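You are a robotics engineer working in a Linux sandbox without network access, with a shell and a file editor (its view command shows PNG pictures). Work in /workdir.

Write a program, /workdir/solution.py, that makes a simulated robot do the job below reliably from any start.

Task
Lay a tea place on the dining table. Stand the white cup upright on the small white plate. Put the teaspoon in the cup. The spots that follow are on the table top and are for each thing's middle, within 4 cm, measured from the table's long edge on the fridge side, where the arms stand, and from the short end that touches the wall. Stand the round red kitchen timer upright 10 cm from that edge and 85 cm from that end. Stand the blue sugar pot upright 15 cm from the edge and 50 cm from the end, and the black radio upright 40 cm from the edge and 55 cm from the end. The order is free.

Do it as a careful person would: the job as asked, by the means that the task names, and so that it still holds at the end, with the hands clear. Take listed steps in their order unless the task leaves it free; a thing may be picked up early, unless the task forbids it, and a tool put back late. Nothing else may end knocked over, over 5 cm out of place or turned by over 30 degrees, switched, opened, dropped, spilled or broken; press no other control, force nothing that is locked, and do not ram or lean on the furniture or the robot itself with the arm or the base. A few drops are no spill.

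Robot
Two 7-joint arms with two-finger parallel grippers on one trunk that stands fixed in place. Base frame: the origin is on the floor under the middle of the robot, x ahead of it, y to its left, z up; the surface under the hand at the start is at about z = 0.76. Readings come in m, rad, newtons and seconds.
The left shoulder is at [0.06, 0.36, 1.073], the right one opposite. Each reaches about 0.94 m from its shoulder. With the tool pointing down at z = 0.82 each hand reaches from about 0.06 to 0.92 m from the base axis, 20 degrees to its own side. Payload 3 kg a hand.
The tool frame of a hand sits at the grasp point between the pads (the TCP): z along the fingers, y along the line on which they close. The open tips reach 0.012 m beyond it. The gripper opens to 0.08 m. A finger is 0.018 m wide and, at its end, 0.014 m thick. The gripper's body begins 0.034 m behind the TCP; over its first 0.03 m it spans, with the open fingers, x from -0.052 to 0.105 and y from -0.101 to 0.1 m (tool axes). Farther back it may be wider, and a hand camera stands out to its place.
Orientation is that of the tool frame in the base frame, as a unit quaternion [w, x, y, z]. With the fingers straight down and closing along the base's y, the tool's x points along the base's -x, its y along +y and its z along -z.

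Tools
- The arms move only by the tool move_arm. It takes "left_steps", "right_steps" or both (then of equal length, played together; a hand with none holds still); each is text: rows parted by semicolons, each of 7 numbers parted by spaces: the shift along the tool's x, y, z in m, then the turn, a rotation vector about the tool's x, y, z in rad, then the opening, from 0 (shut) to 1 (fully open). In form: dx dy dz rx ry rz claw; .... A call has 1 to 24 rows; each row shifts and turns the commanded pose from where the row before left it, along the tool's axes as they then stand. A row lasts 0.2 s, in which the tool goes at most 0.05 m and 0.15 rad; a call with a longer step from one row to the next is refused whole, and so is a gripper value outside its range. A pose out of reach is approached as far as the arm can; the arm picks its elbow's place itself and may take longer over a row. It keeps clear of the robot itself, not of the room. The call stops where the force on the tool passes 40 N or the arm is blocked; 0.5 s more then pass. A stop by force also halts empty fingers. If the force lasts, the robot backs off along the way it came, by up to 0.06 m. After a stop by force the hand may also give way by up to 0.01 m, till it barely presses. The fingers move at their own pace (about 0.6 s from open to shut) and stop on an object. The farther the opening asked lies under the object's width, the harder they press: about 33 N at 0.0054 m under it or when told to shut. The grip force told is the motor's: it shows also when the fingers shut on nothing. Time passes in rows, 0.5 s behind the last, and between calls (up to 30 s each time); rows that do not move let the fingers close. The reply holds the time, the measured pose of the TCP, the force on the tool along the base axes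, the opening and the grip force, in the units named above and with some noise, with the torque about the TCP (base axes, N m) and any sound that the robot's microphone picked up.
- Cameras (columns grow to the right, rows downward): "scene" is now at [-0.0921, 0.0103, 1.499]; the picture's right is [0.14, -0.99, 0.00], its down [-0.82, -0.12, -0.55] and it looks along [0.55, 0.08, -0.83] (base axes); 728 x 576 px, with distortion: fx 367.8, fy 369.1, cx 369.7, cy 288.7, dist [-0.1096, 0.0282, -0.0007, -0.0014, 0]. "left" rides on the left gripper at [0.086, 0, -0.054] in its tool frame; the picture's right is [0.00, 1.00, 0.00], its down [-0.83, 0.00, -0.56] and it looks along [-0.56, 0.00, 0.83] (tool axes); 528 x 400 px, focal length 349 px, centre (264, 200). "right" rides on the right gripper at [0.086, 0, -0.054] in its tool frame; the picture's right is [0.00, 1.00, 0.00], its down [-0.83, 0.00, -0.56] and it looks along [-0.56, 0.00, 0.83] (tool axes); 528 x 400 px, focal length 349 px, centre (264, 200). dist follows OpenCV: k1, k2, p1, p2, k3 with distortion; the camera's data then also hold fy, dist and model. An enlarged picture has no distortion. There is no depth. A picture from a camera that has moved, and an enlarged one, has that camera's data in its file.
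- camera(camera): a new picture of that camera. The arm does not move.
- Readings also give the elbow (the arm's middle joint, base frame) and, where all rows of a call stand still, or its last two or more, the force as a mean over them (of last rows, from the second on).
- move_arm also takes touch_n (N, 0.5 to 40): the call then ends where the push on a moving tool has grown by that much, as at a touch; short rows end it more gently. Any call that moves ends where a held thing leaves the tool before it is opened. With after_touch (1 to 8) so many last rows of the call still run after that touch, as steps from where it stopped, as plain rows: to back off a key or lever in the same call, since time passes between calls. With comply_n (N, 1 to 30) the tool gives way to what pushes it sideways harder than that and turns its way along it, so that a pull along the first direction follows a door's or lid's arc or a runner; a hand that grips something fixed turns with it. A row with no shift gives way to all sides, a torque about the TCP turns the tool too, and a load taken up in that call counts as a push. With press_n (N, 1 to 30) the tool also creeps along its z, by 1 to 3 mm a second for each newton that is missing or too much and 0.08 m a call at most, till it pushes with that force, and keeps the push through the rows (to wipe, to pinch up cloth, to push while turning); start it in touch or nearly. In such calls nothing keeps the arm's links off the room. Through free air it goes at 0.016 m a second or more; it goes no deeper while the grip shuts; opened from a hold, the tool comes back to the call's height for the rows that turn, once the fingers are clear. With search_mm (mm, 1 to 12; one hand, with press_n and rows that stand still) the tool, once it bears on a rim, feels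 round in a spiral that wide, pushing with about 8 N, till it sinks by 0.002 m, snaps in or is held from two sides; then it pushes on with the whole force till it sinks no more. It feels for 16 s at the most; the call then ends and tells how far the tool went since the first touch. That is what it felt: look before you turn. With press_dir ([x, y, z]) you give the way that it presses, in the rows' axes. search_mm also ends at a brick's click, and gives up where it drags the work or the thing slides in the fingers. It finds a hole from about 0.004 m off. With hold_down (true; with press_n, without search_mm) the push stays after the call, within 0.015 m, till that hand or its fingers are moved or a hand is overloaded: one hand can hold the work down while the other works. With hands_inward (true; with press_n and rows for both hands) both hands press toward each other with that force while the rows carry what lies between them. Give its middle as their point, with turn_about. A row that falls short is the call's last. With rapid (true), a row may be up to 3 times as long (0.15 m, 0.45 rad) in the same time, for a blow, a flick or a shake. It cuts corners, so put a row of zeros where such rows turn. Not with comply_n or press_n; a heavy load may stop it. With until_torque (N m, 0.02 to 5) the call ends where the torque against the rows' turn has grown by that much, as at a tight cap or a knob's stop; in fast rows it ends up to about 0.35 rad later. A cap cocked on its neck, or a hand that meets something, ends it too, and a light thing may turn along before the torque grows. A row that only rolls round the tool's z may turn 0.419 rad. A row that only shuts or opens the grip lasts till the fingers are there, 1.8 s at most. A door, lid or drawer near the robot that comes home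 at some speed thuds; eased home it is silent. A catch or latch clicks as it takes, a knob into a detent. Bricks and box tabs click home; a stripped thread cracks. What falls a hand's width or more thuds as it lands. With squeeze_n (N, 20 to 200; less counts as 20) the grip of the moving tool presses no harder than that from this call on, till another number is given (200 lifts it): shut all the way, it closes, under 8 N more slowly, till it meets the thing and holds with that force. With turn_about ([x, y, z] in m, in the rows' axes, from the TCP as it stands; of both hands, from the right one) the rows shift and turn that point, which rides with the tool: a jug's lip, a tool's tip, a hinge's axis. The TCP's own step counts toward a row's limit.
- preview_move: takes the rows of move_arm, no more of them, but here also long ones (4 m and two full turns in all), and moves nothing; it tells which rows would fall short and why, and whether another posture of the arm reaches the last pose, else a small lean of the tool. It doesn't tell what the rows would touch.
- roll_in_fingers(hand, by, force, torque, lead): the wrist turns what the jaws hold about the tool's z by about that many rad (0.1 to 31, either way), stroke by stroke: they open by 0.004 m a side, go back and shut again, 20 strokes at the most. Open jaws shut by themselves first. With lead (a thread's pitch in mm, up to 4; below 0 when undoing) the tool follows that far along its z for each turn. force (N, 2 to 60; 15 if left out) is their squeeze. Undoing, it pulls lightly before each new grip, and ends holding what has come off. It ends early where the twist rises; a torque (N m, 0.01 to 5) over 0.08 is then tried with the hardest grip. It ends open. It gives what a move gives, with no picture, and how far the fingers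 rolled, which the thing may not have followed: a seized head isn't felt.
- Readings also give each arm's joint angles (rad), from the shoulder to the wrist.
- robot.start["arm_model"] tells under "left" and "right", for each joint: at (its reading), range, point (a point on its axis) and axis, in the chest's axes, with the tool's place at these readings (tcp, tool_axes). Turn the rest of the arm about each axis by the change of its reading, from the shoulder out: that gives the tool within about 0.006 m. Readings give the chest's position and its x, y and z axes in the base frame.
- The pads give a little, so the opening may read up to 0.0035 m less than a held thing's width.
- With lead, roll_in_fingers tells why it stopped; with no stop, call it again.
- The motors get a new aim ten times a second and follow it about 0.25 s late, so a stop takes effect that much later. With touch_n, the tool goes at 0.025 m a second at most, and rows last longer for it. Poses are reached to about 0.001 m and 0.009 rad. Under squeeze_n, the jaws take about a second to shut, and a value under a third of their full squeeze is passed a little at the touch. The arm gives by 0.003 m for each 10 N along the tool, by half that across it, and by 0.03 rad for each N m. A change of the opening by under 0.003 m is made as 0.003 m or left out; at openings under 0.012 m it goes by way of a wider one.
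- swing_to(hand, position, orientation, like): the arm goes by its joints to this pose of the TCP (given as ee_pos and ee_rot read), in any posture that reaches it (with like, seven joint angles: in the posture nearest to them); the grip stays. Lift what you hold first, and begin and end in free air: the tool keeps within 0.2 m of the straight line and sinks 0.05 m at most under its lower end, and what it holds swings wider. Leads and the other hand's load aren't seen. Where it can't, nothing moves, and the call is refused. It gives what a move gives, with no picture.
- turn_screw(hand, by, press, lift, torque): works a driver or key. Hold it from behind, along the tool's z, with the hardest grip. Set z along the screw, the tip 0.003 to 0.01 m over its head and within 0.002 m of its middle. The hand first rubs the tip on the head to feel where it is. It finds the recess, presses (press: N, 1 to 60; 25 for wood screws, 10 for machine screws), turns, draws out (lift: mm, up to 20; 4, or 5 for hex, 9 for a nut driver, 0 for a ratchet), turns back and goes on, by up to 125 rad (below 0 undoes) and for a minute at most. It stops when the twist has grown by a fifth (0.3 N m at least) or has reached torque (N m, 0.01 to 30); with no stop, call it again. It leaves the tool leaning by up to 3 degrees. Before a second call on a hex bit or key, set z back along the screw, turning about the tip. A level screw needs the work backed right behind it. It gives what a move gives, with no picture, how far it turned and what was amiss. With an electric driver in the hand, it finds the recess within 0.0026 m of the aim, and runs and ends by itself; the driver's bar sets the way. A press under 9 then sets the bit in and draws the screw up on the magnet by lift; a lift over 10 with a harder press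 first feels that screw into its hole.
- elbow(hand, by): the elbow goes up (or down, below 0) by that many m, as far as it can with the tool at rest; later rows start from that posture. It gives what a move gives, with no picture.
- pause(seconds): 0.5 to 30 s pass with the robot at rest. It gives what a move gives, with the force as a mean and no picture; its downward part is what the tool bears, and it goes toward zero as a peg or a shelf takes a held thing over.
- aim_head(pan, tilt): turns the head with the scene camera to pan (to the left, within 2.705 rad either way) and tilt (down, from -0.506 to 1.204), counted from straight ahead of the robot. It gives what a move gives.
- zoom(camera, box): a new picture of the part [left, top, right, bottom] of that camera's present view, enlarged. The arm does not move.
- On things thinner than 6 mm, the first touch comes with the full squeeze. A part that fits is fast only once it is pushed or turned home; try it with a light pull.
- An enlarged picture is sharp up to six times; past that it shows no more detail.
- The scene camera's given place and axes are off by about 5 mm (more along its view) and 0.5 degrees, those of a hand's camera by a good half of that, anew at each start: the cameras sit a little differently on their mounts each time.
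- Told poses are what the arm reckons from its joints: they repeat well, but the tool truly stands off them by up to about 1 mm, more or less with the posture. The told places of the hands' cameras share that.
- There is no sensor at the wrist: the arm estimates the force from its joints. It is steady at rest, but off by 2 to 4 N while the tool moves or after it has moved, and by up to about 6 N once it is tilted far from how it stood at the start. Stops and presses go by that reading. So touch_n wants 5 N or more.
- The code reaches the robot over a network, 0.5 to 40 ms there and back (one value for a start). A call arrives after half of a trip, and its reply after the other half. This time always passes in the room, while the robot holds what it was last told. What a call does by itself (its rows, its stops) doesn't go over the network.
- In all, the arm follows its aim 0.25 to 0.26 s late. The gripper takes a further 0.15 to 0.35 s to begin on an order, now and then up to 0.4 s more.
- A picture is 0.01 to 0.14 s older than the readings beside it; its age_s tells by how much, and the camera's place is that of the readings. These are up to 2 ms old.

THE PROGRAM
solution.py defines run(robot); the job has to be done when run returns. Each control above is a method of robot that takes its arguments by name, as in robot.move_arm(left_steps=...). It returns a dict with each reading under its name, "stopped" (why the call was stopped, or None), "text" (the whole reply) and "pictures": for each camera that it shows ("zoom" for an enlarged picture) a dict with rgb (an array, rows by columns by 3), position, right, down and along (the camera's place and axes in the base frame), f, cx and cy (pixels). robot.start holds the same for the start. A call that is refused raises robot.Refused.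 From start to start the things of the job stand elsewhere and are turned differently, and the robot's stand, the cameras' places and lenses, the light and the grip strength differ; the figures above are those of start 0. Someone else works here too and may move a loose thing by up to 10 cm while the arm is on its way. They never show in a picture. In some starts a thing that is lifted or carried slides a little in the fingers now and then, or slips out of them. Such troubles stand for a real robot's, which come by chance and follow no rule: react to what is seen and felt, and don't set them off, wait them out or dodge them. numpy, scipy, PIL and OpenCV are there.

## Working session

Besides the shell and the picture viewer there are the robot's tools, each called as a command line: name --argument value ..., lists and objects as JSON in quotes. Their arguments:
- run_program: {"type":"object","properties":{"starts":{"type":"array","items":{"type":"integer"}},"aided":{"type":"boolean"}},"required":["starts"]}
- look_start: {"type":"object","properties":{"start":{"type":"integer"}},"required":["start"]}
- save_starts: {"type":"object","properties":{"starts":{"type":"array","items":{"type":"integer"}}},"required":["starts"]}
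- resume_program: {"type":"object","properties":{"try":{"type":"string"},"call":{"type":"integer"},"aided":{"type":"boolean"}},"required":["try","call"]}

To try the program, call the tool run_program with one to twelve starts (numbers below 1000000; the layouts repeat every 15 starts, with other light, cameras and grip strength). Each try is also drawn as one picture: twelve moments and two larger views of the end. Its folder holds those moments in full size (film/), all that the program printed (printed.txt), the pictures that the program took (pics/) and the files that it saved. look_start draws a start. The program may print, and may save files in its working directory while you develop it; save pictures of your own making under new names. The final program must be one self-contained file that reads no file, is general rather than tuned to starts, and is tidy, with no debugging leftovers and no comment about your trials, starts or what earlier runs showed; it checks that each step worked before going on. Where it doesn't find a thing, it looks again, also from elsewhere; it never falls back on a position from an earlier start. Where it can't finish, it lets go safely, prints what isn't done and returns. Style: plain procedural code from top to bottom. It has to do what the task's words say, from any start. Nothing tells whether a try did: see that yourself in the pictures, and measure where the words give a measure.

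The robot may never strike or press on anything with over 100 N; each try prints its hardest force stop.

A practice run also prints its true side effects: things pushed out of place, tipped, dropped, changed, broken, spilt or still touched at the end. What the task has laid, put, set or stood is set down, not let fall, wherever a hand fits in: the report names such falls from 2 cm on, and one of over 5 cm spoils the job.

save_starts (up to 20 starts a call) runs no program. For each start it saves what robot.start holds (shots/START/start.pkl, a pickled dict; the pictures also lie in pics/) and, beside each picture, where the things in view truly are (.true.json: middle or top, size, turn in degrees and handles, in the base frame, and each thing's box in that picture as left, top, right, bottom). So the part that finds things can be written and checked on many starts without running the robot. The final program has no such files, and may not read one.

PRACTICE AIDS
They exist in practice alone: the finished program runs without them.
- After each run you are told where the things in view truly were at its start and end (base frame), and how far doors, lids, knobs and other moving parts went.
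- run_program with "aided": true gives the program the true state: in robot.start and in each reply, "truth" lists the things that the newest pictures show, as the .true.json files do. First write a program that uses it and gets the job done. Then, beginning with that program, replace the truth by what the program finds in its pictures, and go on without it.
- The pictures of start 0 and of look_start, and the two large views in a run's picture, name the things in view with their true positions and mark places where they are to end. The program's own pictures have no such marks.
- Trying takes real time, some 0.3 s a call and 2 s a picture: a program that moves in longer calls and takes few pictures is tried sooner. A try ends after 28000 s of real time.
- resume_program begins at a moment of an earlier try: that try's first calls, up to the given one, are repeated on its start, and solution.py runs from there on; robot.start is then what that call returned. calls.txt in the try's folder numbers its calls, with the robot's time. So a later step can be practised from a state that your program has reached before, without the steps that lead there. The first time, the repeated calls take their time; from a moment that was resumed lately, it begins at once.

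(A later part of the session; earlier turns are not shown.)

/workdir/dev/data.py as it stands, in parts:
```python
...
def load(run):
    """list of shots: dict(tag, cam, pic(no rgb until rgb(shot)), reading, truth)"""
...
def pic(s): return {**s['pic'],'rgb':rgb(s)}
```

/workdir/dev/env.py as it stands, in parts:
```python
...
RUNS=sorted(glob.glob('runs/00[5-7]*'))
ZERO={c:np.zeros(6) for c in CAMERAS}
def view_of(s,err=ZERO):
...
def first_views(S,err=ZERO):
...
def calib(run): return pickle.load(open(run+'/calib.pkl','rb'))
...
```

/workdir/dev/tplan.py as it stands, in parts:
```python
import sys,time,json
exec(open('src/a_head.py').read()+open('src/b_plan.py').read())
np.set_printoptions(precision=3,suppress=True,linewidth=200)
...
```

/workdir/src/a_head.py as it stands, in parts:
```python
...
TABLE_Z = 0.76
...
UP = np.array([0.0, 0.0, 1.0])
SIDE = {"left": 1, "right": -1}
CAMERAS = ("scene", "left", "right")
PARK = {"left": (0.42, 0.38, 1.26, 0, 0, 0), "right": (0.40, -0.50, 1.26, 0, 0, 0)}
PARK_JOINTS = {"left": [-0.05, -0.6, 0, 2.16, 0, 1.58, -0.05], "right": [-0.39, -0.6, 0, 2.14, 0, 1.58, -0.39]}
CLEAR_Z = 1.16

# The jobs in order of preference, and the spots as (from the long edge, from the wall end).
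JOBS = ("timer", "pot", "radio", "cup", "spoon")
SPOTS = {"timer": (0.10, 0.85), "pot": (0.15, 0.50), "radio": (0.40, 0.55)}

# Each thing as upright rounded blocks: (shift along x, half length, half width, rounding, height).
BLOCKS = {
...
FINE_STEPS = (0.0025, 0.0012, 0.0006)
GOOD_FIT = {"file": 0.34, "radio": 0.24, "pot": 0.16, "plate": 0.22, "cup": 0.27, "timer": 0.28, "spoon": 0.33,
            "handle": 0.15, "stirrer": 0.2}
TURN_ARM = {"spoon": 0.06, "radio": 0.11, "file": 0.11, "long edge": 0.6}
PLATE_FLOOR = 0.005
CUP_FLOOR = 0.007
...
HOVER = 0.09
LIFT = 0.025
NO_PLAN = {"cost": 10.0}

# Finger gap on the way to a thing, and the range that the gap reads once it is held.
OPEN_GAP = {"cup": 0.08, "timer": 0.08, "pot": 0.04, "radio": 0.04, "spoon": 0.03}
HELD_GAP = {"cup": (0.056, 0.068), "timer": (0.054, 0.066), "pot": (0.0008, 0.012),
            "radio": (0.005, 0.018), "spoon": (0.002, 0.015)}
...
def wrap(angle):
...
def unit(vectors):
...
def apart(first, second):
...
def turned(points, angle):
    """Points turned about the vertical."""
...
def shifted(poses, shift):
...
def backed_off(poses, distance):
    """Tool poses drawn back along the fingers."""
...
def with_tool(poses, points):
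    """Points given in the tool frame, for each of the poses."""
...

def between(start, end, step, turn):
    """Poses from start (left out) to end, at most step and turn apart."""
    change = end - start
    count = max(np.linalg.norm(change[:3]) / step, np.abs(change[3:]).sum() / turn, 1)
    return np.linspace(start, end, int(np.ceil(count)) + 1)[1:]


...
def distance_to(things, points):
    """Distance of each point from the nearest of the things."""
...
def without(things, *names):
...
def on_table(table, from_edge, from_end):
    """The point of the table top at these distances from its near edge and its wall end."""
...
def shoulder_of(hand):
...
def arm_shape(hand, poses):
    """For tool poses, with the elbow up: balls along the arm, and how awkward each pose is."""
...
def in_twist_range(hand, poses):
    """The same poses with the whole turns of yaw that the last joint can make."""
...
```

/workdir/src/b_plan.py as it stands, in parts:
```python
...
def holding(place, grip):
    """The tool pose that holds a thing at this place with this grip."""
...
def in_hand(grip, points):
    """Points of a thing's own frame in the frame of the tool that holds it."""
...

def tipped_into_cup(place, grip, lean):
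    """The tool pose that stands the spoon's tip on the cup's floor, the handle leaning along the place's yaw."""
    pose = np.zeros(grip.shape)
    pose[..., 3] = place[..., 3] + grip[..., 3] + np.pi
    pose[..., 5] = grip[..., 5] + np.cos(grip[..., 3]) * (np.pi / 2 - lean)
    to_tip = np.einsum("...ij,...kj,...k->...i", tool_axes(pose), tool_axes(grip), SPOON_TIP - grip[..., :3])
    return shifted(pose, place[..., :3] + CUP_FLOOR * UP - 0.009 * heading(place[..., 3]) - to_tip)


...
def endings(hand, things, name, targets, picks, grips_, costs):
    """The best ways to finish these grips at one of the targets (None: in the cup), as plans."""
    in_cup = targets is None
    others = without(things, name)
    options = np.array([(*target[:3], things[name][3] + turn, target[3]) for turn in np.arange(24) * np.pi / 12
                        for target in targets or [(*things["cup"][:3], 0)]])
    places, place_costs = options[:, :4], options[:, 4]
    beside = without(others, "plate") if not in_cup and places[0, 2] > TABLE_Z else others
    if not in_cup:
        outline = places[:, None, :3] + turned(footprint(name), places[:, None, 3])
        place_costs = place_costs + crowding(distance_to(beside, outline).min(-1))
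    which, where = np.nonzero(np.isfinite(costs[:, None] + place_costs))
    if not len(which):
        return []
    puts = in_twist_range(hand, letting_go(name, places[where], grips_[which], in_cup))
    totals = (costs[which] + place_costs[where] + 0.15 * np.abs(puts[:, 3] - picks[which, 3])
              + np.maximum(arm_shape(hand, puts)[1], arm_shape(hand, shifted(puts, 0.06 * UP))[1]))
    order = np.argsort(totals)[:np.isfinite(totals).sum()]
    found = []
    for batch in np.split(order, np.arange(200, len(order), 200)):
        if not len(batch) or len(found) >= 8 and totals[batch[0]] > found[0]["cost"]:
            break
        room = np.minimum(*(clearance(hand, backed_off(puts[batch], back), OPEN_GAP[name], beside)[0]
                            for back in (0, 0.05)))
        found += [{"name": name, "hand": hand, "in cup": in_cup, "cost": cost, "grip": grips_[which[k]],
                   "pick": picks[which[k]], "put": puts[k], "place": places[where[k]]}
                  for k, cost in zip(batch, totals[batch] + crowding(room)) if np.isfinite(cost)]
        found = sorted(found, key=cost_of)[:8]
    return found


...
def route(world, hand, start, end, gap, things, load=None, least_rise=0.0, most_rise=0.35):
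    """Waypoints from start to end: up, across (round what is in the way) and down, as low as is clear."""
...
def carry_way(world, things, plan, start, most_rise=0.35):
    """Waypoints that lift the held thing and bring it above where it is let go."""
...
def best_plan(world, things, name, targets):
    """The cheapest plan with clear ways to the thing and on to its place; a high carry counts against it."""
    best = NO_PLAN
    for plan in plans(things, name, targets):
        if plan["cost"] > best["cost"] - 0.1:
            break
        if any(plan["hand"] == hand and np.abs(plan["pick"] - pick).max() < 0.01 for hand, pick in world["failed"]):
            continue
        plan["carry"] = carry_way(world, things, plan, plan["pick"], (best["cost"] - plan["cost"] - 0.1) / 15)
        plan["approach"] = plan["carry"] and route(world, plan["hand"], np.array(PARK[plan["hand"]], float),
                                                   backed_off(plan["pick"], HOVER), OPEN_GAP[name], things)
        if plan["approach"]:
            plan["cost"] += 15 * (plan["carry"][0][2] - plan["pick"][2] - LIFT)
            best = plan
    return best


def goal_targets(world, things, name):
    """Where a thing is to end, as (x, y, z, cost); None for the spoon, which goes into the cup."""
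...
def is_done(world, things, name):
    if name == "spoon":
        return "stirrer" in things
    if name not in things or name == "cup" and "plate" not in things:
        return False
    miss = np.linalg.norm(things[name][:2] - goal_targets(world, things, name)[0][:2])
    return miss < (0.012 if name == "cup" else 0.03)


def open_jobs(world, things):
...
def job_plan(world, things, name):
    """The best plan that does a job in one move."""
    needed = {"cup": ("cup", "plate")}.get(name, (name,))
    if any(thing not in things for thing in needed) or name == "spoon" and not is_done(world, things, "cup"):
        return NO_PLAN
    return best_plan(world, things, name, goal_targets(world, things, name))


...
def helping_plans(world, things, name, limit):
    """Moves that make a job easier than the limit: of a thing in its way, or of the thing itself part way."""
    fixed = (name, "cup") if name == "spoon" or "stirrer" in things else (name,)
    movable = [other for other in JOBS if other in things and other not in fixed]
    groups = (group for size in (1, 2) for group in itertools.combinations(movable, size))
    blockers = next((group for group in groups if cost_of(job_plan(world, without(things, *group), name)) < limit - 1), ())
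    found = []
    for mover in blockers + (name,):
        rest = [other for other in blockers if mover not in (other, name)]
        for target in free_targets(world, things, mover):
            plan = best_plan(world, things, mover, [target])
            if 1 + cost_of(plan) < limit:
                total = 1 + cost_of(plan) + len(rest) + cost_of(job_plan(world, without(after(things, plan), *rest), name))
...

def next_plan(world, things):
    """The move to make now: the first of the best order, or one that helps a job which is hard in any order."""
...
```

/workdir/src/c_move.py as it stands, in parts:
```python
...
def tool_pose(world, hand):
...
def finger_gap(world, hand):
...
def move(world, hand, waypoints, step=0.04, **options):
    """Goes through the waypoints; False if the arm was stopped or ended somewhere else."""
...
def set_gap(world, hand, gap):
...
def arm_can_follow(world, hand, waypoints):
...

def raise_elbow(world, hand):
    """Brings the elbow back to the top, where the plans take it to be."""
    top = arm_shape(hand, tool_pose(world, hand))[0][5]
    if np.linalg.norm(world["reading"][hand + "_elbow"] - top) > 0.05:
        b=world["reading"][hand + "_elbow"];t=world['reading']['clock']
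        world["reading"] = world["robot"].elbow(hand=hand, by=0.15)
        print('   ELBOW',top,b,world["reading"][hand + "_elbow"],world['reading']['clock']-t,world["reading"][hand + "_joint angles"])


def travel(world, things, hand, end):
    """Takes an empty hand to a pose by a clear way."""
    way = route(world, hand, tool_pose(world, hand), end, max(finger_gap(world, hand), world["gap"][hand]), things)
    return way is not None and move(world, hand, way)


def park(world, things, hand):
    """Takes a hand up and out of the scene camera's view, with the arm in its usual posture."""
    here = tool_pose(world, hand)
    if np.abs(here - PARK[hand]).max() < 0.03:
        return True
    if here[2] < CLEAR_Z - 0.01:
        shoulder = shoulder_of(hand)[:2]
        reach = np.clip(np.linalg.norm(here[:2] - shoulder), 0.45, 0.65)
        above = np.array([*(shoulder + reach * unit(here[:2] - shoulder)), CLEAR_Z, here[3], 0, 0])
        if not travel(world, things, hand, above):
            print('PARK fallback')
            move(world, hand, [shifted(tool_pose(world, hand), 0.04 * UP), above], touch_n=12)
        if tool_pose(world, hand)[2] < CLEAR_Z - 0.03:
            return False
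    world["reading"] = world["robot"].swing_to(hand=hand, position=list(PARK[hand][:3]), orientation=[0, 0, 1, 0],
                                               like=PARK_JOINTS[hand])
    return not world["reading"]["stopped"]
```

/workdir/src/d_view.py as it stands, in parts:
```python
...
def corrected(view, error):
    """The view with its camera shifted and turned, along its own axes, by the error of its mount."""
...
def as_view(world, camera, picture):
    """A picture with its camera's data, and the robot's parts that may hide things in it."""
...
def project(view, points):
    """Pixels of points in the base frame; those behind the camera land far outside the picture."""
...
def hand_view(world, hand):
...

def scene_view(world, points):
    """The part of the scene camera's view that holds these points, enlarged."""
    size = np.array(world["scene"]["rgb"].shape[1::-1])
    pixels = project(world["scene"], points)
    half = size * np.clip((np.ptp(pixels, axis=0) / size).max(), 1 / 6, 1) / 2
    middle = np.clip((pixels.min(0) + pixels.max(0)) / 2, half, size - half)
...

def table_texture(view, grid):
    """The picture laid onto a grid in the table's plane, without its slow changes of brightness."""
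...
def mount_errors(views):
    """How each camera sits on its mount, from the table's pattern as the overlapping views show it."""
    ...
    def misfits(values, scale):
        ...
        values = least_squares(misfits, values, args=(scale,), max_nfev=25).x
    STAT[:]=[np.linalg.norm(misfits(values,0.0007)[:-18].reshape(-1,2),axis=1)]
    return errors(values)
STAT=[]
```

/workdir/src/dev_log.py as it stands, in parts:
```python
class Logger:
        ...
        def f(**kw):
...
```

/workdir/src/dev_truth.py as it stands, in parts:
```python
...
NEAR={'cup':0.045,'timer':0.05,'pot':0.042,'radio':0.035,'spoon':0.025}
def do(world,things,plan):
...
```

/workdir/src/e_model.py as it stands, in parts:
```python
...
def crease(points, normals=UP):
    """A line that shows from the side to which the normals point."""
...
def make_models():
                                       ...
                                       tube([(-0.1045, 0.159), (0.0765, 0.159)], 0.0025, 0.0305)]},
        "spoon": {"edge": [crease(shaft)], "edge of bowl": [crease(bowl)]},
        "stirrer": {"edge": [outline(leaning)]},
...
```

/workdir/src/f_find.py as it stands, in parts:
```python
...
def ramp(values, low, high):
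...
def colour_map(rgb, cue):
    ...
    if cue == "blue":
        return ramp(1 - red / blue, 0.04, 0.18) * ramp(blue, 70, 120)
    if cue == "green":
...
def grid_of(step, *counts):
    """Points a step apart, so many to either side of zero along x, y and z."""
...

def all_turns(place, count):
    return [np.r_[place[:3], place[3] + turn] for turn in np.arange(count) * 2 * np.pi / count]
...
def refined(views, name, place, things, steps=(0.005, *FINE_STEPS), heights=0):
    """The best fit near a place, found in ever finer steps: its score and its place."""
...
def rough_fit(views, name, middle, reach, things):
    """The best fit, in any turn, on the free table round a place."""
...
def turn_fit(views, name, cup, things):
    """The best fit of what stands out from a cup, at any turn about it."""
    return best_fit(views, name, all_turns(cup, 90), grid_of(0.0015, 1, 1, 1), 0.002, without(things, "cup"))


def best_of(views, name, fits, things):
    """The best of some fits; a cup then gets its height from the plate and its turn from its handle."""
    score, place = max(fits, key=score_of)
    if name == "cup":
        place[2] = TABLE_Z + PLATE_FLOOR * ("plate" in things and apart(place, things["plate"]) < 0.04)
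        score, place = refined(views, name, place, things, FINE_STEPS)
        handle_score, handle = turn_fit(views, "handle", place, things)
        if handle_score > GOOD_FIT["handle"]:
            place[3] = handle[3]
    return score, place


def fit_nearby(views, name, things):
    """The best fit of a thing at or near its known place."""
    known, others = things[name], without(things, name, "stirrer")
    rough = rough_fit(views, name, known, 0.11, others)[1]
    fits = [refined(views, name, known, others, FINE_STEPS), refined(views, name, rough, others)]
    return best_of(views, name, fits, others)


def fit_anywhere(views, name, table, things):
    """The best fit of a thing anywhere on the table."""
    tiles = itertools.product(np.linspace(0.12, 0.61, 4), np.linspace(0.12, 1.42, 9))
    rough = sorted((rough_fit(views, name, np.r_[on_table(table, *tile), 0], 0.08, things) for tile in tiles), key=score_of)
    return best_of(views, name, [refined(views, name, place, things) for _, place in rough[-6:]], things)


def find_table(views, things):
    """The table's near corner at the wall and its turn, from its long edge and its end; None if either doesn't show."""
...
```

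View /workdir/pics/a.png

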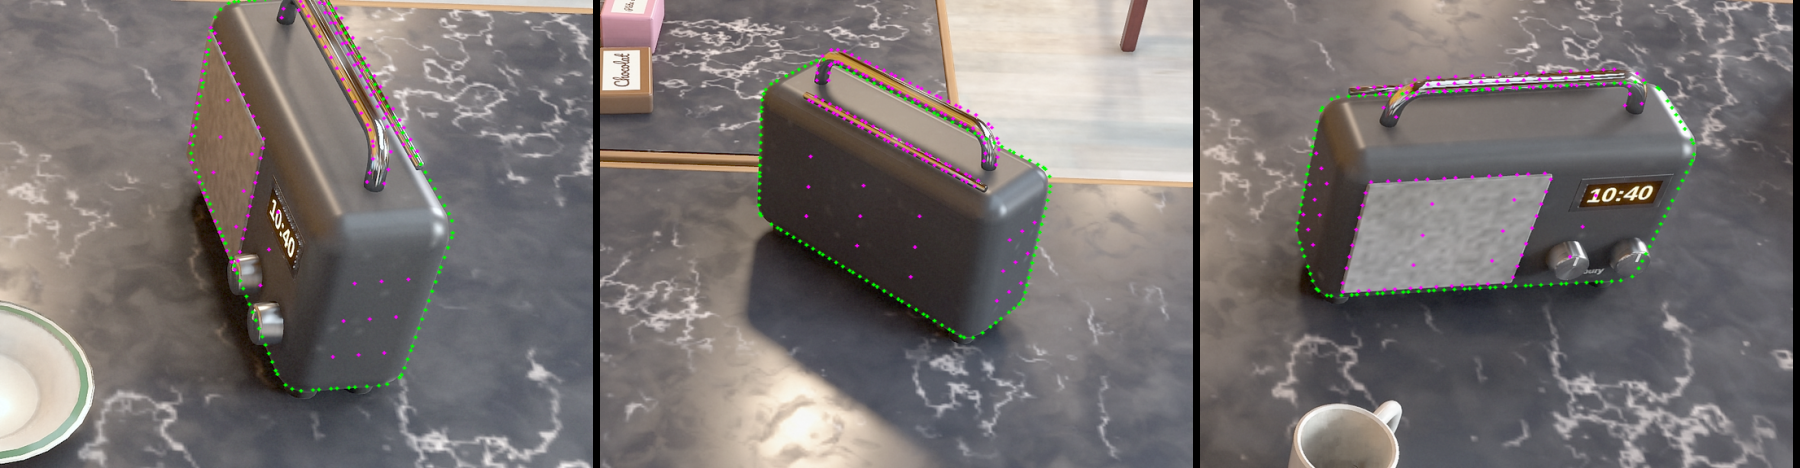

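```bash
cd /workdir && python - <<'E'
s=open('src/e_model.py').read()
s=s.replace('''"spoon": {"edge": [crease(shaft)], "edge of bowl": [crease(bowl)]},''','''"spoon": {"edge": [crease(shaft), crease(shaft, -UP)], "edge of bowl": [crease(bowl), crease(bowl, -UP)]},''')
open('src/e_model.py','w').write(s)

s=open('src/f_find.py').read()
a=s.index('def best_of');b=s.index('def fit_anywhere')
s=s[:a]+'''def best_of(views, name, fits, things):
    """The best of some fits; a cup then gets its height from the plate and its turn from its handle."""
    score, place = max(fits, key=score_of)
    if name == "cup":
        place[2] = TABLE_Z + PLATE_FLOOR * ("plate" in things and apart(place, things["plate"]) < 0.04)
        score, place = refined(views, name, place, beside(things, name), FINE_STEPS)
        handle_score, handle = turn_fit(views, "handle", place, things)
        if handle_score > GOOD_FIT["handle"] and "stirrer" not in things:
            place[3] = handle[3]
    return score, place


def fit_in_place(views, name, things):
    return refined(views, name, things[name], beside(things, name), FINE_STEPS[1:])


def fit_nearby(views, name, things):
    """The best fit of a thing at or near its known place."""
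    known, others = things[name], beside(things, name)
    rough = rough_fit(views, name, known, 0.11, others)[1]
    fits = [refined(views, name, known, others, FINE_STEPS), refined(views, name, rough, others)]
    score, place = best_of(views, name, fits, things)
    halves = 2 if name in ("radio", "file") else 1
    place[3] = known[3] + wrap(halves * (place[3] - known[3])) / halves
    return score, place


'''+s[b:]
s=s.replace('0.002, without(things, "cup"))','0.002, beside(things, "cup"))')
s=s.replace('''def all_turns''','''def beside(things, name):
    """The things that may hide a thing; the cup and the spoon in it count as one."""
    return without(things, name, *(("cup", "stirrer") if name in ("cup", "stirrer") else ()))


def all_turns''')
open('src/f_find.py','w').write(s)

s=open('src/b_plan.py').read()
s=s.replace("beside = without(others","around = without(others").replace("distance_to(beside, outline)","distance_to(around, underside)").replace("outline = places[:, None","underside = places[:, None").replace("OPEN_GAP[name], beside)","OPEN_GAP[name], around)")
s=s.replace('''def tipped_into_cup''','''def held_place(pose, grip):
    """The place of a thing that the tool holds with this grip; the fifth value is how far it tips."""
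    foot = with_tool(pose, in_hand(grip, np.zeros((1, 3))))[0]
    return np.r_[foot, pose[3] - grip[3], np.cos(grip[3]) * (pose[5] - grip[5])]


def tipped_into_cup''')
s=s.replace("miss = np.linalg.norm(things[name][:2] - goal_targets(world, things, name)[0][:2])\n    return miss < (0.012 if name == \"cup\" else 0.03)","return apart(things[name], goal_targets(world, things, name)[0]) < (0.015 if name == \"cup\" else 0.03)")
s=s.replace('np.abs(plan["pick"] - pick).max() < 0.01 for hand, pick in world["failed"]','same_pose(plan["pick"], pick) for hand, pick in world["failed"]')
s=s.replace('''    if any(thing not in things for thing in needed) or name == "spoon" and not is_done(world, things, "cup"):
        return NO_PLAN
''','''    if any(thing not in things or thing in world["unseen"] for thing in needed):
        return NO_PLAN
    if name == "spoon" and not is_done(world, things, "cup"):
        return NO_PLAN
''')
s=s.replace('''    fixed = (name, "cup") if name == "spoon" or "stirrer" in things else (name,)
''','''    if name not in things or name in world["unseen"]:
        return []
    fixed = [name] + world["unseen"] + ["cup"] * (name == "spoon" or "stirrer" in things)
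''')
s=s.replace('''    if name not in things or name == "cup" and "plate" not in things:''','''    if name not in things or name in world["unseen"] or name == "cup" and "plate" not in things:''')
open('src/b_plan.py','w').write(s)

s=open('src/a_head.py').read()
s=s.replace('''def between(''','''def same_pose(first, second):
    return np.linalg.norm(first[:3] - second[:3]) < 0.008 and np.abs(first[3:] - second[3:]).max() < 0.08


def between(''')
s=s.replace('''"handle": 0.15, "stirrer": 0.2}
''','''"handle": 0.15, "stirrer": 0.2}
FAIR = 0.7
''')
open('src/a_head.py','w').write(s)
E
cat > /tmp/t1.py <<'E'
import sys;sys.path.insert(0,'/workdir/dev')
from env import *
def fits(views,pose,grip,name,others):
    changes=[(0,0,0,0,0,-np.cos(grip[3])*d) for d in np.arange(0.12,0.7,0.06)] if name=='spoon' else [(0,0,d,0,0,0) for d in np.arange(0.012,0.04,0.006)]
    steps=FINE_STEPS[1:] if name=='spoon' else FINE_STEPS
    return [refined(views,name,held_place(pose,grip+c),others,steps,1) for c in [np.zeros(6)]+changes]
for run in RUNS[int(sys.argv[1])::2]:
    S=data.load(run);e=calib(run);o=[];t=time.time()
    for i,s in enumerate(S):
        tag=s['tag'].split()
        if s['cam']=='scene' or tag[0] not in('at','lifted','over'): continue
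        n=tag[1];pose=tool_pose(s,s['cam'])
        if tag[0]=='at':
            p=s['truth'][n][0];grip=np.r_[turned(pose[:3]-p[:3],-p[3]),wrap(pose[3]-p[3]),pose[4:]];continue
        if (tag[0]=='over')!=(n=='spoon') or n=='radio': continue
        V=[view_of(s,e)]+([view_of(S[i+1],e)] if n=='spoon' else [])
        th={m:q[0] for m,q in s['truth'].items() if m not in('table','spoon',n)}
        F=fits(V,pose,grip,n,th);k=1+np.argmax([f[0] for f in F[1:]])
        err=(F[0][1][:3]-s['truth'][n][0][:3])*1000
        o.append('%s %.2f/%.2f[%d]%s'%(n,F[0][0],F[k][0],k,'' if n=='spoon' else np.round(err).astype(int)))
    print(run[5:],*o,'%.0fs'%(time.time()-t))
E
export OMP_NUM_THREADS=1; for k in 0 1; do python /tmp/t1.py $k > /tmp/o$k 2>&1 & done; wait; cat /tmp/o0 /tmp/o1; grep -h -E "LOST|EMPTY" runs/00[5-7]*/out.txt runs/005*/printed.txt | cut -c1-150
```

```text
005_start1 cup 0.45/0.23[1][ 1 -1  1] timer 0.43/0.26[1][0 0 1] spoon 0.27/0.13[1] pot 0.33/0.23[1][1 1 3] 1s
005_start17 cup 0.41/0.23[1][1 0 1] timer 0.30/0.17[2][ 2  0 -1] pot 0.32/0.29[1][ 2 -1  8] spoon 0.24/0.09[1] 1s
006_start4 cup 0.46/0.23[1][-1 -2  1] timer 0.30/0.21[1][2 0 0] spoon 0.40/0.24[1] pot 0.31/0.24[1][ 2 -2  4] 1s
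006_start6 cup 0.32/0.18[1][1 1 0] timer 0.32/0.17[1][ 1 -2 -1] pot 0.29/0.27[1][-1  3  7] spoon 0.18/0.15[1] spoon 0.24/0.14[1] 1s
006_start8 cup 0.41/0.21[1][-1  0  1] timer 0.30/0.17[1][ 0  0 -1] spoon 0.33/0.24[1] pot 0.10/0.08[1][-2  2 10] 1s
007_start21 timer 0.37/0.18[1][ 0  0 -1] pot 0.32/0.28[1][ 0 -1  4] cup 0.24/0.16[1][ 3 -2 -2] spoon 0.27/0.16[1] 1s
007_start24 cup 0.40/0.19[1][ 1  1 -2] spoon 0.23/0.23[1] timer 0.30/0.14[1][ 1  1 -1] pot 0.27/0.25[1][-1 -1  6] 1s
007_start26 cup 0.37/0.22[1][ 0  2 -2] timer 0.31/0.20[1][ 0  0 -1] spoon 0.28/0.22[1] pot 0.27/0.30[1][-2  2  8] 1s
007_start28 timer 0.32/0.16[2][ 0 -1 -2] cup 0.49/0.24[1][1 0 0] spoon 0.32/0.26[1] pot 0.15/0.44[4][ 2  3 30] 1s
005_start15 cup 0.37/0.19[1][-1  0 -1] cup 0.37/0.16[1][ 0 -1 -1] timer 0.37/0.24[1][0 0 0] spoon 0.27/0.18[1] pot 0.32/0.30[1][-2 -2  7] 1s
006_start3 cup 0.50/0.28[1][-1  0  1] timer 0.30/0.16[1][ 0  1 -1] 0s
006_start5 cup 0.52/0.25[1][ 0  0 -1] timer 0.34/0.18[1][ 2  0 -1] spoon 0.19/0.19[1] pot 0.29/0.27[1][-2 -1  6] 1s
006_start7 cup 0.25/0.18[1][ 1 -1 -2] timer 0.33/0.16[2][ 0  1 -1] spoon 0.29/0.20[1] pot 0.28/0.25[1][-1  1  3] 1s
007_start18 timer 0.28/0.13[1][ 0 -1  0] cup 0.44/0.21[1][0 1 0] spoon 0.23/0.16[1] pot 0.23/0.17[1][0 0 6] 1s
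007_start23 timer 0.32/0.20[2][ 1 -1  0] cup 0.43/0.20[1][1 1 1] spoon 0.23/0.14[1] pot 0.13/0.07[1][-1  1  7] 1s
007_start25 cup 0.43/0.22[1][-1  1  1] timer 0.31/0.16[2][2 1 1] spoon 0.25/0.14[1] 1s
007_start27 cup 0.45/0.24[1][1 0 1] timer 0.32/0.17[1][0 1 0] spoon 0.23/0.16[1] pot 0.11/0.09[2][0 2 1] 1s
007_start29 timer 0.35/0.20[2][0 0 1] cup 0.33/0.14[1][2 2 1] spoon 0.22/0.18[1] pot 0.18/0.18[1][-1 -1  7] 1s
   153.6 LOST carry [0.7306, 0.1596, 0.9745] [1.1, 0.1, 1.0] 0.0 32.7 [0.524, 0.894, 0.209, 1.122, -0.216, 0.695, -1.492] stopped in row 18 (right han
   43.0 LOST carry [0.5682, -0.236, 0.8534] [-0.5, -0.2, -0.4] 0.0135 0.1 [0.305, 0.297, -0.063, 2.321, 0.03, 0.522, 0.55] stopped in row 8 (right han
```

```bash
cd /workdir && python - <<'E'
s=open('src/f_find.py').read()
s=s.replace("ramp(1 - red / blue, 0.04, 0.18) * ramp(blue, 70, 120)","ramp(1 - red / blue, -0.12, 0.12) * ramp(blue, 50, 100)")
open('src/f_find.py','w').write(s)
E
cat > dev/tglob.py <<'E'
from env import *
mode=sys.argv[1];names=sys.argv[3:]
for run in RUNS[int(sys.argv[2])::2]:
    S=data.load(run);e=calib(run);V=first_views(S,e)[:None if mode=='all' else 2]
    T=S[8]['truth'];o=[];t=time.time();order=['file','radio','plate','pot','cup','timer','spoon']
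    for n in names:
        th={m:T[m][0] for m in order[:order.index(n)]};p=T[n][0];got=[]
        old=best_of
        def best_of(views,name,fits,things): got[:]=fits;return old(views,name,fits,things)
        sc,q=fit_anywhere(V,n,T['table'][0],th);best_of=old
        o.append('%s %.2f(%.0f,%d)/%.2f'%(n,sc,apart(p,q)*1000,np.degrees(wrap(q[3]-p[3]))*(n in('cup','radio','spoon')),max([s for s,x in got if apart(x,p)>0.04]+[0])))
    print('%-12s'%run[5:],'  '.join(o),'%.0fs'%(time.time()-t),flush=True)
E
export OMP_NUM_THREADS=1; python dev/tnear.py hand pot > /tmp/o2 & python dev/tnear.py survey pot > /tmp/o3; wait;  for k in 0 1; do python dev/tglob.py all $k radio plate pot cup > /tmp/o$k 2>&1 & done; wait; cat /tmp/o[0-3]
```

```text
005_start1   radio 0.25(2,0)/0.00  plate 0.50(1,0)/0.00  pot 0.46(1,0)/0.00  cup 0.54(2,0)/0.00 51s
005_start17  radio 0.32(1,0)/0.00  plate 0.51(1,0)/0.00  pot 0.46(1,0)/0.00  cup 0.52(1,0)/0.00 51s
006_start4   radio 0.49(2,0)/0.00  plate 0.47(1,0)/0.00  pot 0.49(2,0)/0.00  cup 0.48(2,2)/0.00 48s
006_start6   radio 0.41(2,0)/0.00  plate 0.47(2,0)/0.00  pot 0.41(0,0)/0.00  cup 0.49(4,1)/0.00 51s
006_start8   radio 0.37(1,0)/0.00  plate 0.49(1,0)/0.00  pot 0.47(1,0)/0.00  cup 0.53(1,0)/0.00 52s
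007_start21  radio 0.42(2,0)/0.00  plate 0.46(1,0)/0.00  pot 0.48(1,0)/0.00  cup 0.49(3,1)/0.00 49s
007_start24  radio 0.31(1,0)/0.00  plate 0.38(0,0)/0.00  pot 0.44(1,0)/0.00  cup 0.49(2,0)/0.00 50s
007_start26  radio 0.34(2,-179)/0.00  plate 0.53(1,0)/0.00  pot 0.45(1,0)/0.00  cup 0.55(1,0)/0.00 51s
007_start28  radio 0.47(1,0)/0.00  plate 0.48(0,0)/0.00  pot 0.45(1,0)/0.00  cup 0.51(2,-1)/0.00 50s
005_start15  radio 0.39(0,-179)/0.00  plate 0.47(1,0)/0.00  pot 0.48(0,0)/0.00  cup 0.52(2,-1)/0.00 53s
006_start3   radio 0.40(1,0)/0.00  plate 0.52(1,0)/0.00  pot 0.37(1,0)/0.00  cup 0.50(2,0)/0.00 51s
006_start5   radio 0.29(3,0)/0.00  plate 0.54(0,0)/0.00  pot 0.47(1,0)/0.00  cup 0.54(1,0)/0.00 50s
006_start7   radio 0.40(0,0)/0.00  plate 0.50(1,0)/0.00  pot 0.49(0,0)/0.00  cup 0.49(0,1)/0.00 51s
007_start18  radio 0.39(1,0)/0.00  plate 0.50(1,0)/0.00  pot 0.38(2,0)/0.00  cup 0.49(1,0)/0.00 49s
007_start23  radio 0.37(2,0)/0.00  plate 0.45(1,0)/0.00  pot 0.51(0,0)/0.00  cup 0.52(1,3)/0.00 48s
007_start25  radio 0.30(2,0)/0.00  plate 0.53(0,0)/0.00  pot 0.49(1,0)/0.00  cup 0.53(2,0)/0.00 50s
007_start27  radio 0.43(2,0)/0.00  plate 0.53(1,0)/0.00  pot 0.46(1,0)/0.00  cup 0.50(1,0)/0.00 50s
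007_start29  radio 0.34(1,-179)/0.00  plate 0.52(0,0)/0.00  pot 0.39(0,0)/0.00  cup 0.42(2,0)/0.00 51s
at pot       n=16 score [0.18 0.2  0.28 0.29] med 0.37 ('006_start8', 101) err [17. 16. 11. 10.] med 8.9 ('007_start26', 116) yaw [0. 0. 0. 0.] ('005_start1', 110)
hover pot    n=17 score [0.25 0.36 0.36 0.37] med 0.40 ('007_start29', 130) err [2. 2. 2. 1.] med 1.2 ('005_start17', 75) yaw [0. 0. 0. 0.] ('005_start1', 106)
near pot     n=17 score [0.26 0.28 0.34 0.35] med 0.38 ('007_start29', 132) err [16. 15. 14. 12.] med 8.1 ('006_start7', 101) yaw [0. 0. 0. 0.] ('005_start1', 108)
pot          n=108 score [0.38 0.39 0.39 0.39] med 0.46 ('007_start27', 7) err [3. 3. 2. 2.] med 0.8 ('006_start4', 48) yaw [0. 0. 0. 0.] ('005_start1', 5)
```

```bash
cd /workdir && python - <<'E'
s=open('src/f_find.py').read()
s=s.replace('''    score, place = max(fits, key=score_of)
    if name == "cup":''','''    score, place = max(fits, key=score_of)
    if name == "radio":
        flipped = refined(views, name, all_turns(place, 2)[1], beside(things, name), FINE_STEPS)
        score, place = max((score, place), flipped, key=score_of)
    if name == "cup":''')
s=s.replace('"""The best of some fits; a cup then gets its height from the plate and its turn from its handle."""','"""The best of some fits; a radio is tried both ways round, a cup is set on the plate and turned by its handle."""')
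open('src/f_find.py','w').write(s)

s=open('src/a_head.py').read()
s=s.replace('"pot": 0.16, "plate"','"pot": 0.24, "plate"')
s=s.replace('''CLEAR_Z = 1.16
''','''CLEAR_Z = 1.16

# Poses of the left hand (the right one mirrors them) from which its camera looks down on the table.
SCANS = [(0.50, 0.28, 1.16, 0, 0, 0.5), (0.62, 0.20, 1.13, -1.4, 0, 0.15), (0.64, 0.22, 1.13, 1.2, 0, 0.25)]
WIDER_SCANS = [(0.52, 0.05, 1.10, -0.5, 0, 0.4), (0.72, 0.12, 1.08, -1.6, 0, 0.3), (0.74, 0.34, 1.12, 0, 0, 0),
               (0.58, 0.42, 1.16, 1.4, 0, 0.3)]
''')
s=s.replace('''JOBS = ("timer"''','''THINGS = ("file", "radio", "plate", "pot", "cup", "timer", "spoon")
JOBS = ("timer"''').replace("# The jobs in order of preference, and","# The things from large to small, the jobs in order of preference, and")
s=s.replace('''HELD_GAP = {''','''NEAR = {"cup": 0.045, "timer": 0.05, "pot": 0.042, "radio": 0.035, "spoon": 0.025}
HELD_GAP = {''')
open('src/a_head.py','w').write(s)

s=open('src/c_move.py').read()
a=s.index('def raise_elbow');
s=s[:a]+'''def raise_elbow(world, hand):
    """Brings the elbow back to the top, where the plans take it to be."""
    top = arm_shape(hand, tool_pose(world, hand))[0][5]
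    if np.linalg.norm(world["reading"][hand + "_elbow"] - top) > 0.05:
        world["reading"] = world["robot"].elbow(hand=hand, by=0.15)


def travel(world, things, hand, end):
    """Takes an empty hand to a pose by a clear way."""
    way = route(world, hand, tool_pose(world, hand), end, max(finger_gap(world, hand), world["gap"][hand]), things)
    return way is not None and move(world, hand, way)


def park(world, things, hand):
    """Takes a hand up and out of the scene camera's view, with the arm in its usual posture."""
    here, rest = tool_pose(world, hand), np.array(PARK[hand], float)
    if same_pose(here, rest):
        return True
    if here[2] < CLEAR_Z - 0.01:
        shoulder = shoulder_of(hand)[:2]
        reach = np.clip(apart(here, shoulder), 0.45, 0.65)
        above = np.array([*(shoulder + reach * unit(here[:2] - shoulder)), CLEAR_Z, here[3], 0, 0])
        if not travel(world, things, hand, above):
            move(world, hand, [shifted(tool_pose(world, hand), 0.04 * UP), above], touch_n=12)
        if tool_pose(world, hand)[2] < CLEAR_Z - 0.03:
            return False
    try:
        world["reading"] = world["robot"].swing_to(hand=hand, position=list(rest[:3]), orientation=[0, 0, 1, 0],
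                                                   like=PARK_JOINTS[hand])
    except world["robot"].Refused:
        travel(world, things, hand, rest)
    return same_pose(tool_pose(world, hand), rest)
'''
open('src/c_move.py','w').write(s)

s=open('src/d_view.py').read()
s=s.replace("    STAT[:]=[np.linalg.norm(misfits(values,0.0007)[:-18].reshape(-1,2),axis=1)]\n","").replace("STAT=[]\n","").replace("STAT=[]","")
s=s.replace('''def scene_view(world, points):
    """The part of the scene camera's view that holds these points, enlarged."""
    size = np.array(world["scene"]["rgb"].shape[1::-1])
    pixels = project(world["scene"], points)
''','''def scene_view(world, middle, half_sizes):
    """The part of the scene camera's view that holds a box, enlarged."""
    size = np.array(world["scene"]["rgb"].shape[1::-1])
    pixels = project(world["scene"], middle + grid_of(1, 1, 1, 1) * half_sizes)
''')
s=s.replace('''def table_texture''','''def overview(world):
    """Two enlarged pictures that cover the table within the arms' reach."""
    return [scene_view(world, (0.68, y, TABLE_Z + 0.04), (0.38, 0.27, 0.04)) for y in (0.33, -0.25)]


def close_views(world, hand, place):
    """Pictures of a place by a hand's camera and by the scene camera."""
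    return [hand_view(world, hand), scene_view(world, place[:3] + 0.05 * UP, (0.15, 0.15, 0.08))]


def table_texture''')
open('src/d_view.py','w').write(s)

open('src/g_look.py','w').write('''

# ---------------------------------------------------------------- keeping track of the table

def scan(world, things, poses):
    """Pictures of the table from above, by both hands' cameras."""
    views = []
    for hand, side in SIDE.items():
        world["gap"][hand] = 0.08
        for pose in poses:
            if travel(world, things, hand, np.multiply(pose, (1, side, 1, side, side, 1))):
                views.append(hand_view(world, hand))
        if not park(world, things, hand):
            break
    return views


def find(world, things, views, name, share):
    """Looks for a thing all over the table, for the spoon also in the cup, and notes where it is."""
    score, place = fit_anywhere(views, name, world["table"], things)
    if name == "spoon" and score < GOOD_FIT[name] and "cup" in things:
        upright = turn_fit(views, "stirrer", things["cup"], things)
        if upright[0] > share * GOOD_FIT["stirrer"]:
            name, (score, place) = "stirrer", upright
    if score > share * GOOD_FIT[name]:
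        things[name] = place
    return name in things


def search(world, things, views, names):
    """Finds the named things afresh, from more places if need be. What stays unseen keeps its last place."""
    last = {name: things.pop(name) for name in names + ["stirrer"] * ("spoon" in names) if name in things}
    names = [name for name in names if not find(world, things, views, name, 1)]
    if names:
        views = views + scan(world, {**last, **things}, WIDER_SCANS)
        names = [name for name in names if not find(world, things, views, name, FAIR)]
    things.update({name: last[name] for name in names if name in last})
    world["unseen"] = names


def differs(first, second):
    return apart(first, second) > 0.012 or abs(wrap(first[3] - second[3])) > 0.3


def confirm(things, views, name):
    """Whether the pictures show a thing where it should be; its place is then made more exact."""
    if name == "spoon" and "stirrer" in things:
        return fit_in_place(views, "stirrer", things)[0] > GOOD_FIT["stirrer"]
    if name not in things:
        return False
    score, place = fit_nearby(views, name, things)
    if score < GOOD_FIT[name] or differs(place, things[name]):
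        return False
    things[name] = place
    return True


def has_moved(things, views, name):
    """Whether a thing shows clearly better somewhere else than at its known place."""
    score, place = fit_nearby(views, name, things)
    best_here = fit_in_place(views, name, things)[0]
    return score > max(GOOD_FIT[name], 1.3 * best_here) and apart(place, things[name]) > 0.015


def survey(world, things):
    """Checks all things with the scene camera; the hands look for those that it doesn't confirm."""
    views = overview(world)
    unsure = [name for name in THINGS if not confirm(things, views, name)]
    world["unseen"] = []
    if unsure:
        search(world, things, views + scan(world, things, SCANS), unsure)


def take_bearings(world, things):
    """Corrects the cameras, then finds the table and what is on it; False if the table doesn't show."""
    world["reading"] = world["robot"].aim_head(pan=0.08, tilt=0.8)
    world["scene"] = as_view(world, "scene", world["robot"].camera(camera="scene")["pictures"]["scene"])
    views = overview(world) + scan(world, things, SCANS)
    world["mount errors"] = mount_errors(views)
    views = [corrected(view, world["mount errors"][view["camera"]]) for view in views]
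    for poses in ([], WIDER_SCANS):
        views += scan(world, things, poses)
        find(world, things, views, "file", FAIR)
        table = find_table(views, things)
        if table is not None:
            world["table"] = table
            things["wall"] = np.r_[on_table(table, 0.4, -0.05), table[3]]
            search(world, things, views, [name for name in THINGS if name not in things])
            return True
    return False
''')

open('src/h_job.py','w').write('''

# ---------------------------------------------------------------- handling things

def shows_in_place(things, views, name):
    return fit_in_place(views, name, things)[0] > min(FAIR * GOOD_FIT[name], 0.15)


def reach_for(world, things, plan):
    """Brings the open fingers round a thing, looking on the way; False if the table is no longer as planned."""
    name, hand = plan["name"], plan["hand"]
    world["gap"][hand] = OPEN_GAP[name]
    if not travel(world, things, hand, backed_off(plan["pick"], HOVER)):
        return False
    raise_elbow(world, hand)
    score, place = fit_nearby(close_views(world, hand, things[name]), name, things)
    if score < FAIR * GOOD_FIT[name] or differs(place, things[name]):
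        return False
    things[name] = place
    pick = plan["pick"] = in_twist_range(hand, holding(place, plan["grip"]))
    if not move(world, hand, [backed_off(pick, HOVER), backed_off(pick, NEAR[name])], step=0.02):
        return False
    views = [hand_view(world, hand)]
    if not shows_in_place(things, views, name) or has_moved(things, views, name):
        return False
    move(world, hand, [pick], step=0.02, touch_n=7)
    if np.linalg.norm(tool_pose(world, hand)[:3] - pick[:3]) > 0.004:
        return False
    views = [hand_view(world, hand)] + overview(world)
    return shows_in_place(things, views[:1], name) and not any(
        has_moved(things, views, other) for other in THINGS[1:] if other in things)


def holds(world, plan):
    least, most = HELD_GAP[plan["name"]]
    return least < finger_gap(world, plan["hand"]) < most and world["reading"][plan["hand"] + "_grasp_force"] > 10


def sits_well(world, things, plan, views):
    """Whether the held thing has neither slid down nor drooped; a small shift in the fingers goes into the plan."""
    name, grip, pose = plan["name"], plan["grip"], tool_pose(world, plan["hand"])
    if name == "spoon":
        changes = [(0, 0, 0, 0, 0, -np.cos(grip[3]) * droop) for droop in np.arange(0.12, 0.7, 0.06)]
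    else:
        changes = [(0, 0, slide, 0, 0, 0) for slide in np.arange(0.012, 0.04, 0.006)]
    (score, place), *slid = (refined(views, name, held_place(pose, grip + change), without(things, name),
                                     FINE_STEPS[name == "spoon":], 1) for change in [0] + changes)
    if name == "pot" and score > FAIR * GOOD_FIT[name]:
        plan["put"] = shifted(plan["put"], turned((held_place(pose, grip) - place)[:3] * (1, 1, 0), plan["put"][3] - pose[3]))
    return max(slid, key=score_of)[0] < max(1.4 * score, FAIR * GOOD_FIT[name])


def carry(world, things, plan):
    """Lifts the gripped thing and takes it above its place; False if anything is amiss on the way or there."""
    name, hand = plan["name"], plan["hand"]
    way = carry_way(world, things, plan, plan["pick"])
    if not way or not move(world, hand, way[:1], step=0.015) or not holds(world, plan):
        return False
    if name in ("cup", "timer", "pot") and not sits_well(world, things, plan, [hand_view(world, hand)]):
        return False
    if not move(world, hand, way[1:], step=0.025) or not holds(world, plan):
        return False
    raise_elbow(world, hand)
    views = close_views(world, hand, plan["place"])
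    now = {**things, name: held_place(tool_pose(world, hand), plan["grip"])}
    neighbours = [other for other in THINGS[1:] if other in without(things, name) and apart(now[other], plan["place"]) < 0.3]
    if any(has_moved(without(now, "spoon") if name == "spoon" else now, views, other) for other in neighbours):
        return False
    return holds(world, plan) and (name != "spoon" or sits_well(world, things, plan, views))


def lower(world, plan):
    """Lowers the held thing till it stands, the spoon till it is at the cup's floor; False if it doesn't get there."""
    hand, put = plan["hand"], plan["put"]
    if not move(world, hand, [shifted(put, (0.075 if plan["in cup"] else LIFT) * UP)], step=0.015):
        return False
    for _ in range(4):
        before = tool_pose(world, hand)[2]
        move(world, hand, [shifted(put, (0 if plan["in cup"] else -0.008) * UP)], step=0.005, touch_n=6)
        height = tool_pose(world, hand)[2]
        if not holds(world, plan) or height < put[2] + 0.004 or height > before - 0.003:
            break
    return holds(world, plan) and height < put[2] + 0.035


def put_back(world, things, plan):
    """Sets what the fingers still hold down where it came from, or else right below."""
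    hand, back = plan["hand"], {**plan, "in cup": False, "put": plan["pick"]}
    way = carry_way(world, things, back, shifted(tool_pose(world, hand), -LIFT * UP))
    if not way or not move(world, hand, way, step=0.02):
        here = tool_pose(world, hand)
        back["put"] = np.r_[here[:2], plan["pick"][2], here[3:]]
    if finger_gap(world, hand) > EMPTY_GAP:
        lower(world, back)


def let_go(world, plan):
    """Opens fingers that are round something and draws the hand back."""
    hand = plan["hand"]
    if finger_gap(world, hand) > EMPTY_GAP:
        set_gap(world, hand, min(max(OPEN_GAP[plan["name"]], finger_gap(world, hand) + 0.01 * (not world["gap"][hand])), 0.08))
    move(world, hand, [backed_off(tool_pose(world, hand), 0.08)], step=0.02)


def carry_out(world, things, plan):
    """Tries one planned move and notes where the thing should now be; the hand ends empty."""
    name, hand, pick = plan["name"], plan["hand"], plan["pick"]
    if not reach_for(world, things, plan):
        world["failed"].append((hand, pick))
        if np.linalg.norm(tool_pose(world, hand)[:3] - pick[:3]) < HOVER - 0.02:
            move(world, hand, [backed_off(plan["pick"], HOVER)], step=0.02)
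        return
    set_gap(world, hand, 0)
    if not holds(world, plan):
        world["failed"].append((hand, pick))
    elif carry(world, things, plan) and lower(world, plan):
        things[name] = plan["place"]
        world["dropped"].discard(name)
    else:
        set_gap(world, hand, 0)
        if finger_gap(world, hand) > EMPTY_GAP:
            put_back(world, things, plan)
        if finger_gap(world, hand) < EMPTY_GAP:
            world["dropped"].add(name)
        things[name] = np.r_[held_place(tool_pose(world, hand), plan["grip"])[:4]]
        things[name][2] = TABLE_Z
    let_go(world, plan)


# ---------------------------------------------------------------- the job

def choose(world, things):
    """The next move; a thing that fell onto its own spot is set down there anew."""
    again = [job_plan(world, things, name) for name in world["dropped"] if is_done(world, things, name)]
    plan = min(again + [NO_PLAN], key=cost_of)
    return next_plan(world, things) if plan is NO_PLAN else plan


def lay_place(world, things):
    """Plans, moves and looks in turn till nothing is left to do."""
    for _ in range(MOST_MOVES):
        plan = choose(world, things)
        if plan is NO_PLAN:
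            return
        if arm_can_follow(world, plan["hand"], plan["approach"] + [plan["pick"]] + plan["carry"] + [plan["put"]]):
            carry_out(world, things, plan)
            if not park(world, things, plan["hand"]):
                return
            survey(world, things)
        else:
            world["failed"].append((plan["hand"], plan["pick"]))


def run(robot):
    world = {"robot": robot, "reading": robot.start, "gap": dict.fromkeys(SIDE, 0.08),
             "mount errors": dict.fromkeys(CAMERAS, np.zeros(6)), "table": np.array([0.3, 0.8, TABLE_Z, 0]),
             "failed": [], "unseen": [], "dropped": set()}
    things = {}
    if all(park(world, things, hand) for hand in SIDE) and take_bearings(world, things):
        lay_place(world, things)
    left = open_jobs(world, things)
    print("Not done: " + ", ".join(left) if left else "The tea place is laid.")
''')
s=open('src/a_head.py').read()
s=s.replace('NO_PLAN = {"cost": 10.0}\n','NO_PLAN = {"cost": 10.0}\nMOST_MOVES = 24\n').replace('OPEN_GAP = {"cup"','EMPTY_GAP = 0.0008\nOPEN_GAP = {"cup"')
open('src/a_head.py','w').write(s)
E
export OMP_NUM_THREADS=1; python - <<'E'
import sys;sys.path.insert(0,'dev')
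from env import *
import env
S=data.load(RUNS[3]);e=calib(RUNS[3]);w={'reading':S[0]['reading'],'mount errors':ZERO}
class R:
    def zoom(s,camera,box): print(box);return {'pictures':{'zoom':data.pic(S[1])}}
w['robot']=R();w['scene']=view_of(S[0]);overview(w)
for p in [(0.45,0.3),(0.8,0.1),(0.5,-0.35)]: scene_view(w,np.r_[p,0.81],(0.15,0.15,0.08))
for tx,ty in [(.28,.66),(.38,.76),(.33,.71),(None,None)]:
    th={} if tx is None else {'file':np.array([tx+.17,ty-.19,.76,0.14]),'wall':np.array([tx+.4,ty+.05,.76,0]),'radio':np.array([tx+.45,0,.76,1.])}
    for h,side in SIDE.items():
      for P in (SCANS,WIDER_SCANS):
        here=np.array(PARK[h],float);o=[]
        for pose in P:
            end=np.multiply(pose,(1,side,1,side,side,1));way=route({},h,here,end,0.08,th)
            o.append(None if way is None else (len(way),round(float(arm_shape(h,end)[1]),1)))
            if way: here=end
        print(tx,h,o,end=' | ')
    print()
E
```

```text
[137, 195, 380, 387]
[368, 201, 626, 405]
[185, 262, 347, 390]
[297, 201, 419, 297]
[448, 262, 611, 391]
0.28 left [(3, 0.1), (3, 0.2), (3, 0.3)] | 0.28 left [(3, 0.0), (3, 0.3), (3, 0.0), (3, 0.3)] | 0.28 right [(3, 0.1), (3, 0.2), (3, 0.3)] | 0.28 right [(3, 0.0), (3, 0.3), (3, 0.0), (3, 0.3)] | 
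0.38 left [(3, 0.1), (3, 0.2), (3, 0.3)] | 0.38 left [(3, 0.0), (3, 0.3), (3, 0.0), (3, 0.3)] | 0.38 right [(3, 0.1), (3, 0.2), (3, 0.3)] | 0.38 right [(3, 0.0), (3, 0.3), (3, 0.0), (3, 0.3)] | 
0.33 left [(3, 0.1), (3, 0.2), (3, 0.3)] | 0.33 left [(3, 0.0), (3, 0.3), (3, 0.0), (3, 0.3)] | 0.33 right [(3, 0.1), (3, 0.2), (3, 0.3)] | 0.33 right [(3, 0.0), (3, 0.3), (3, 0.0), (3, 0.3)] | 
None left [(3, 0.1), (3, 0.2), (3, 0.3)] | None left [(3, 0.0), (3, 0.3), (3, 0.0), (3, 0.3)] | None right [(3, 0.1), (3, 0.2), (3, 0.3)] | None right [(3, 0.0), (3, 0.3), (3, 0.0), (3, 0.3)] | 
```

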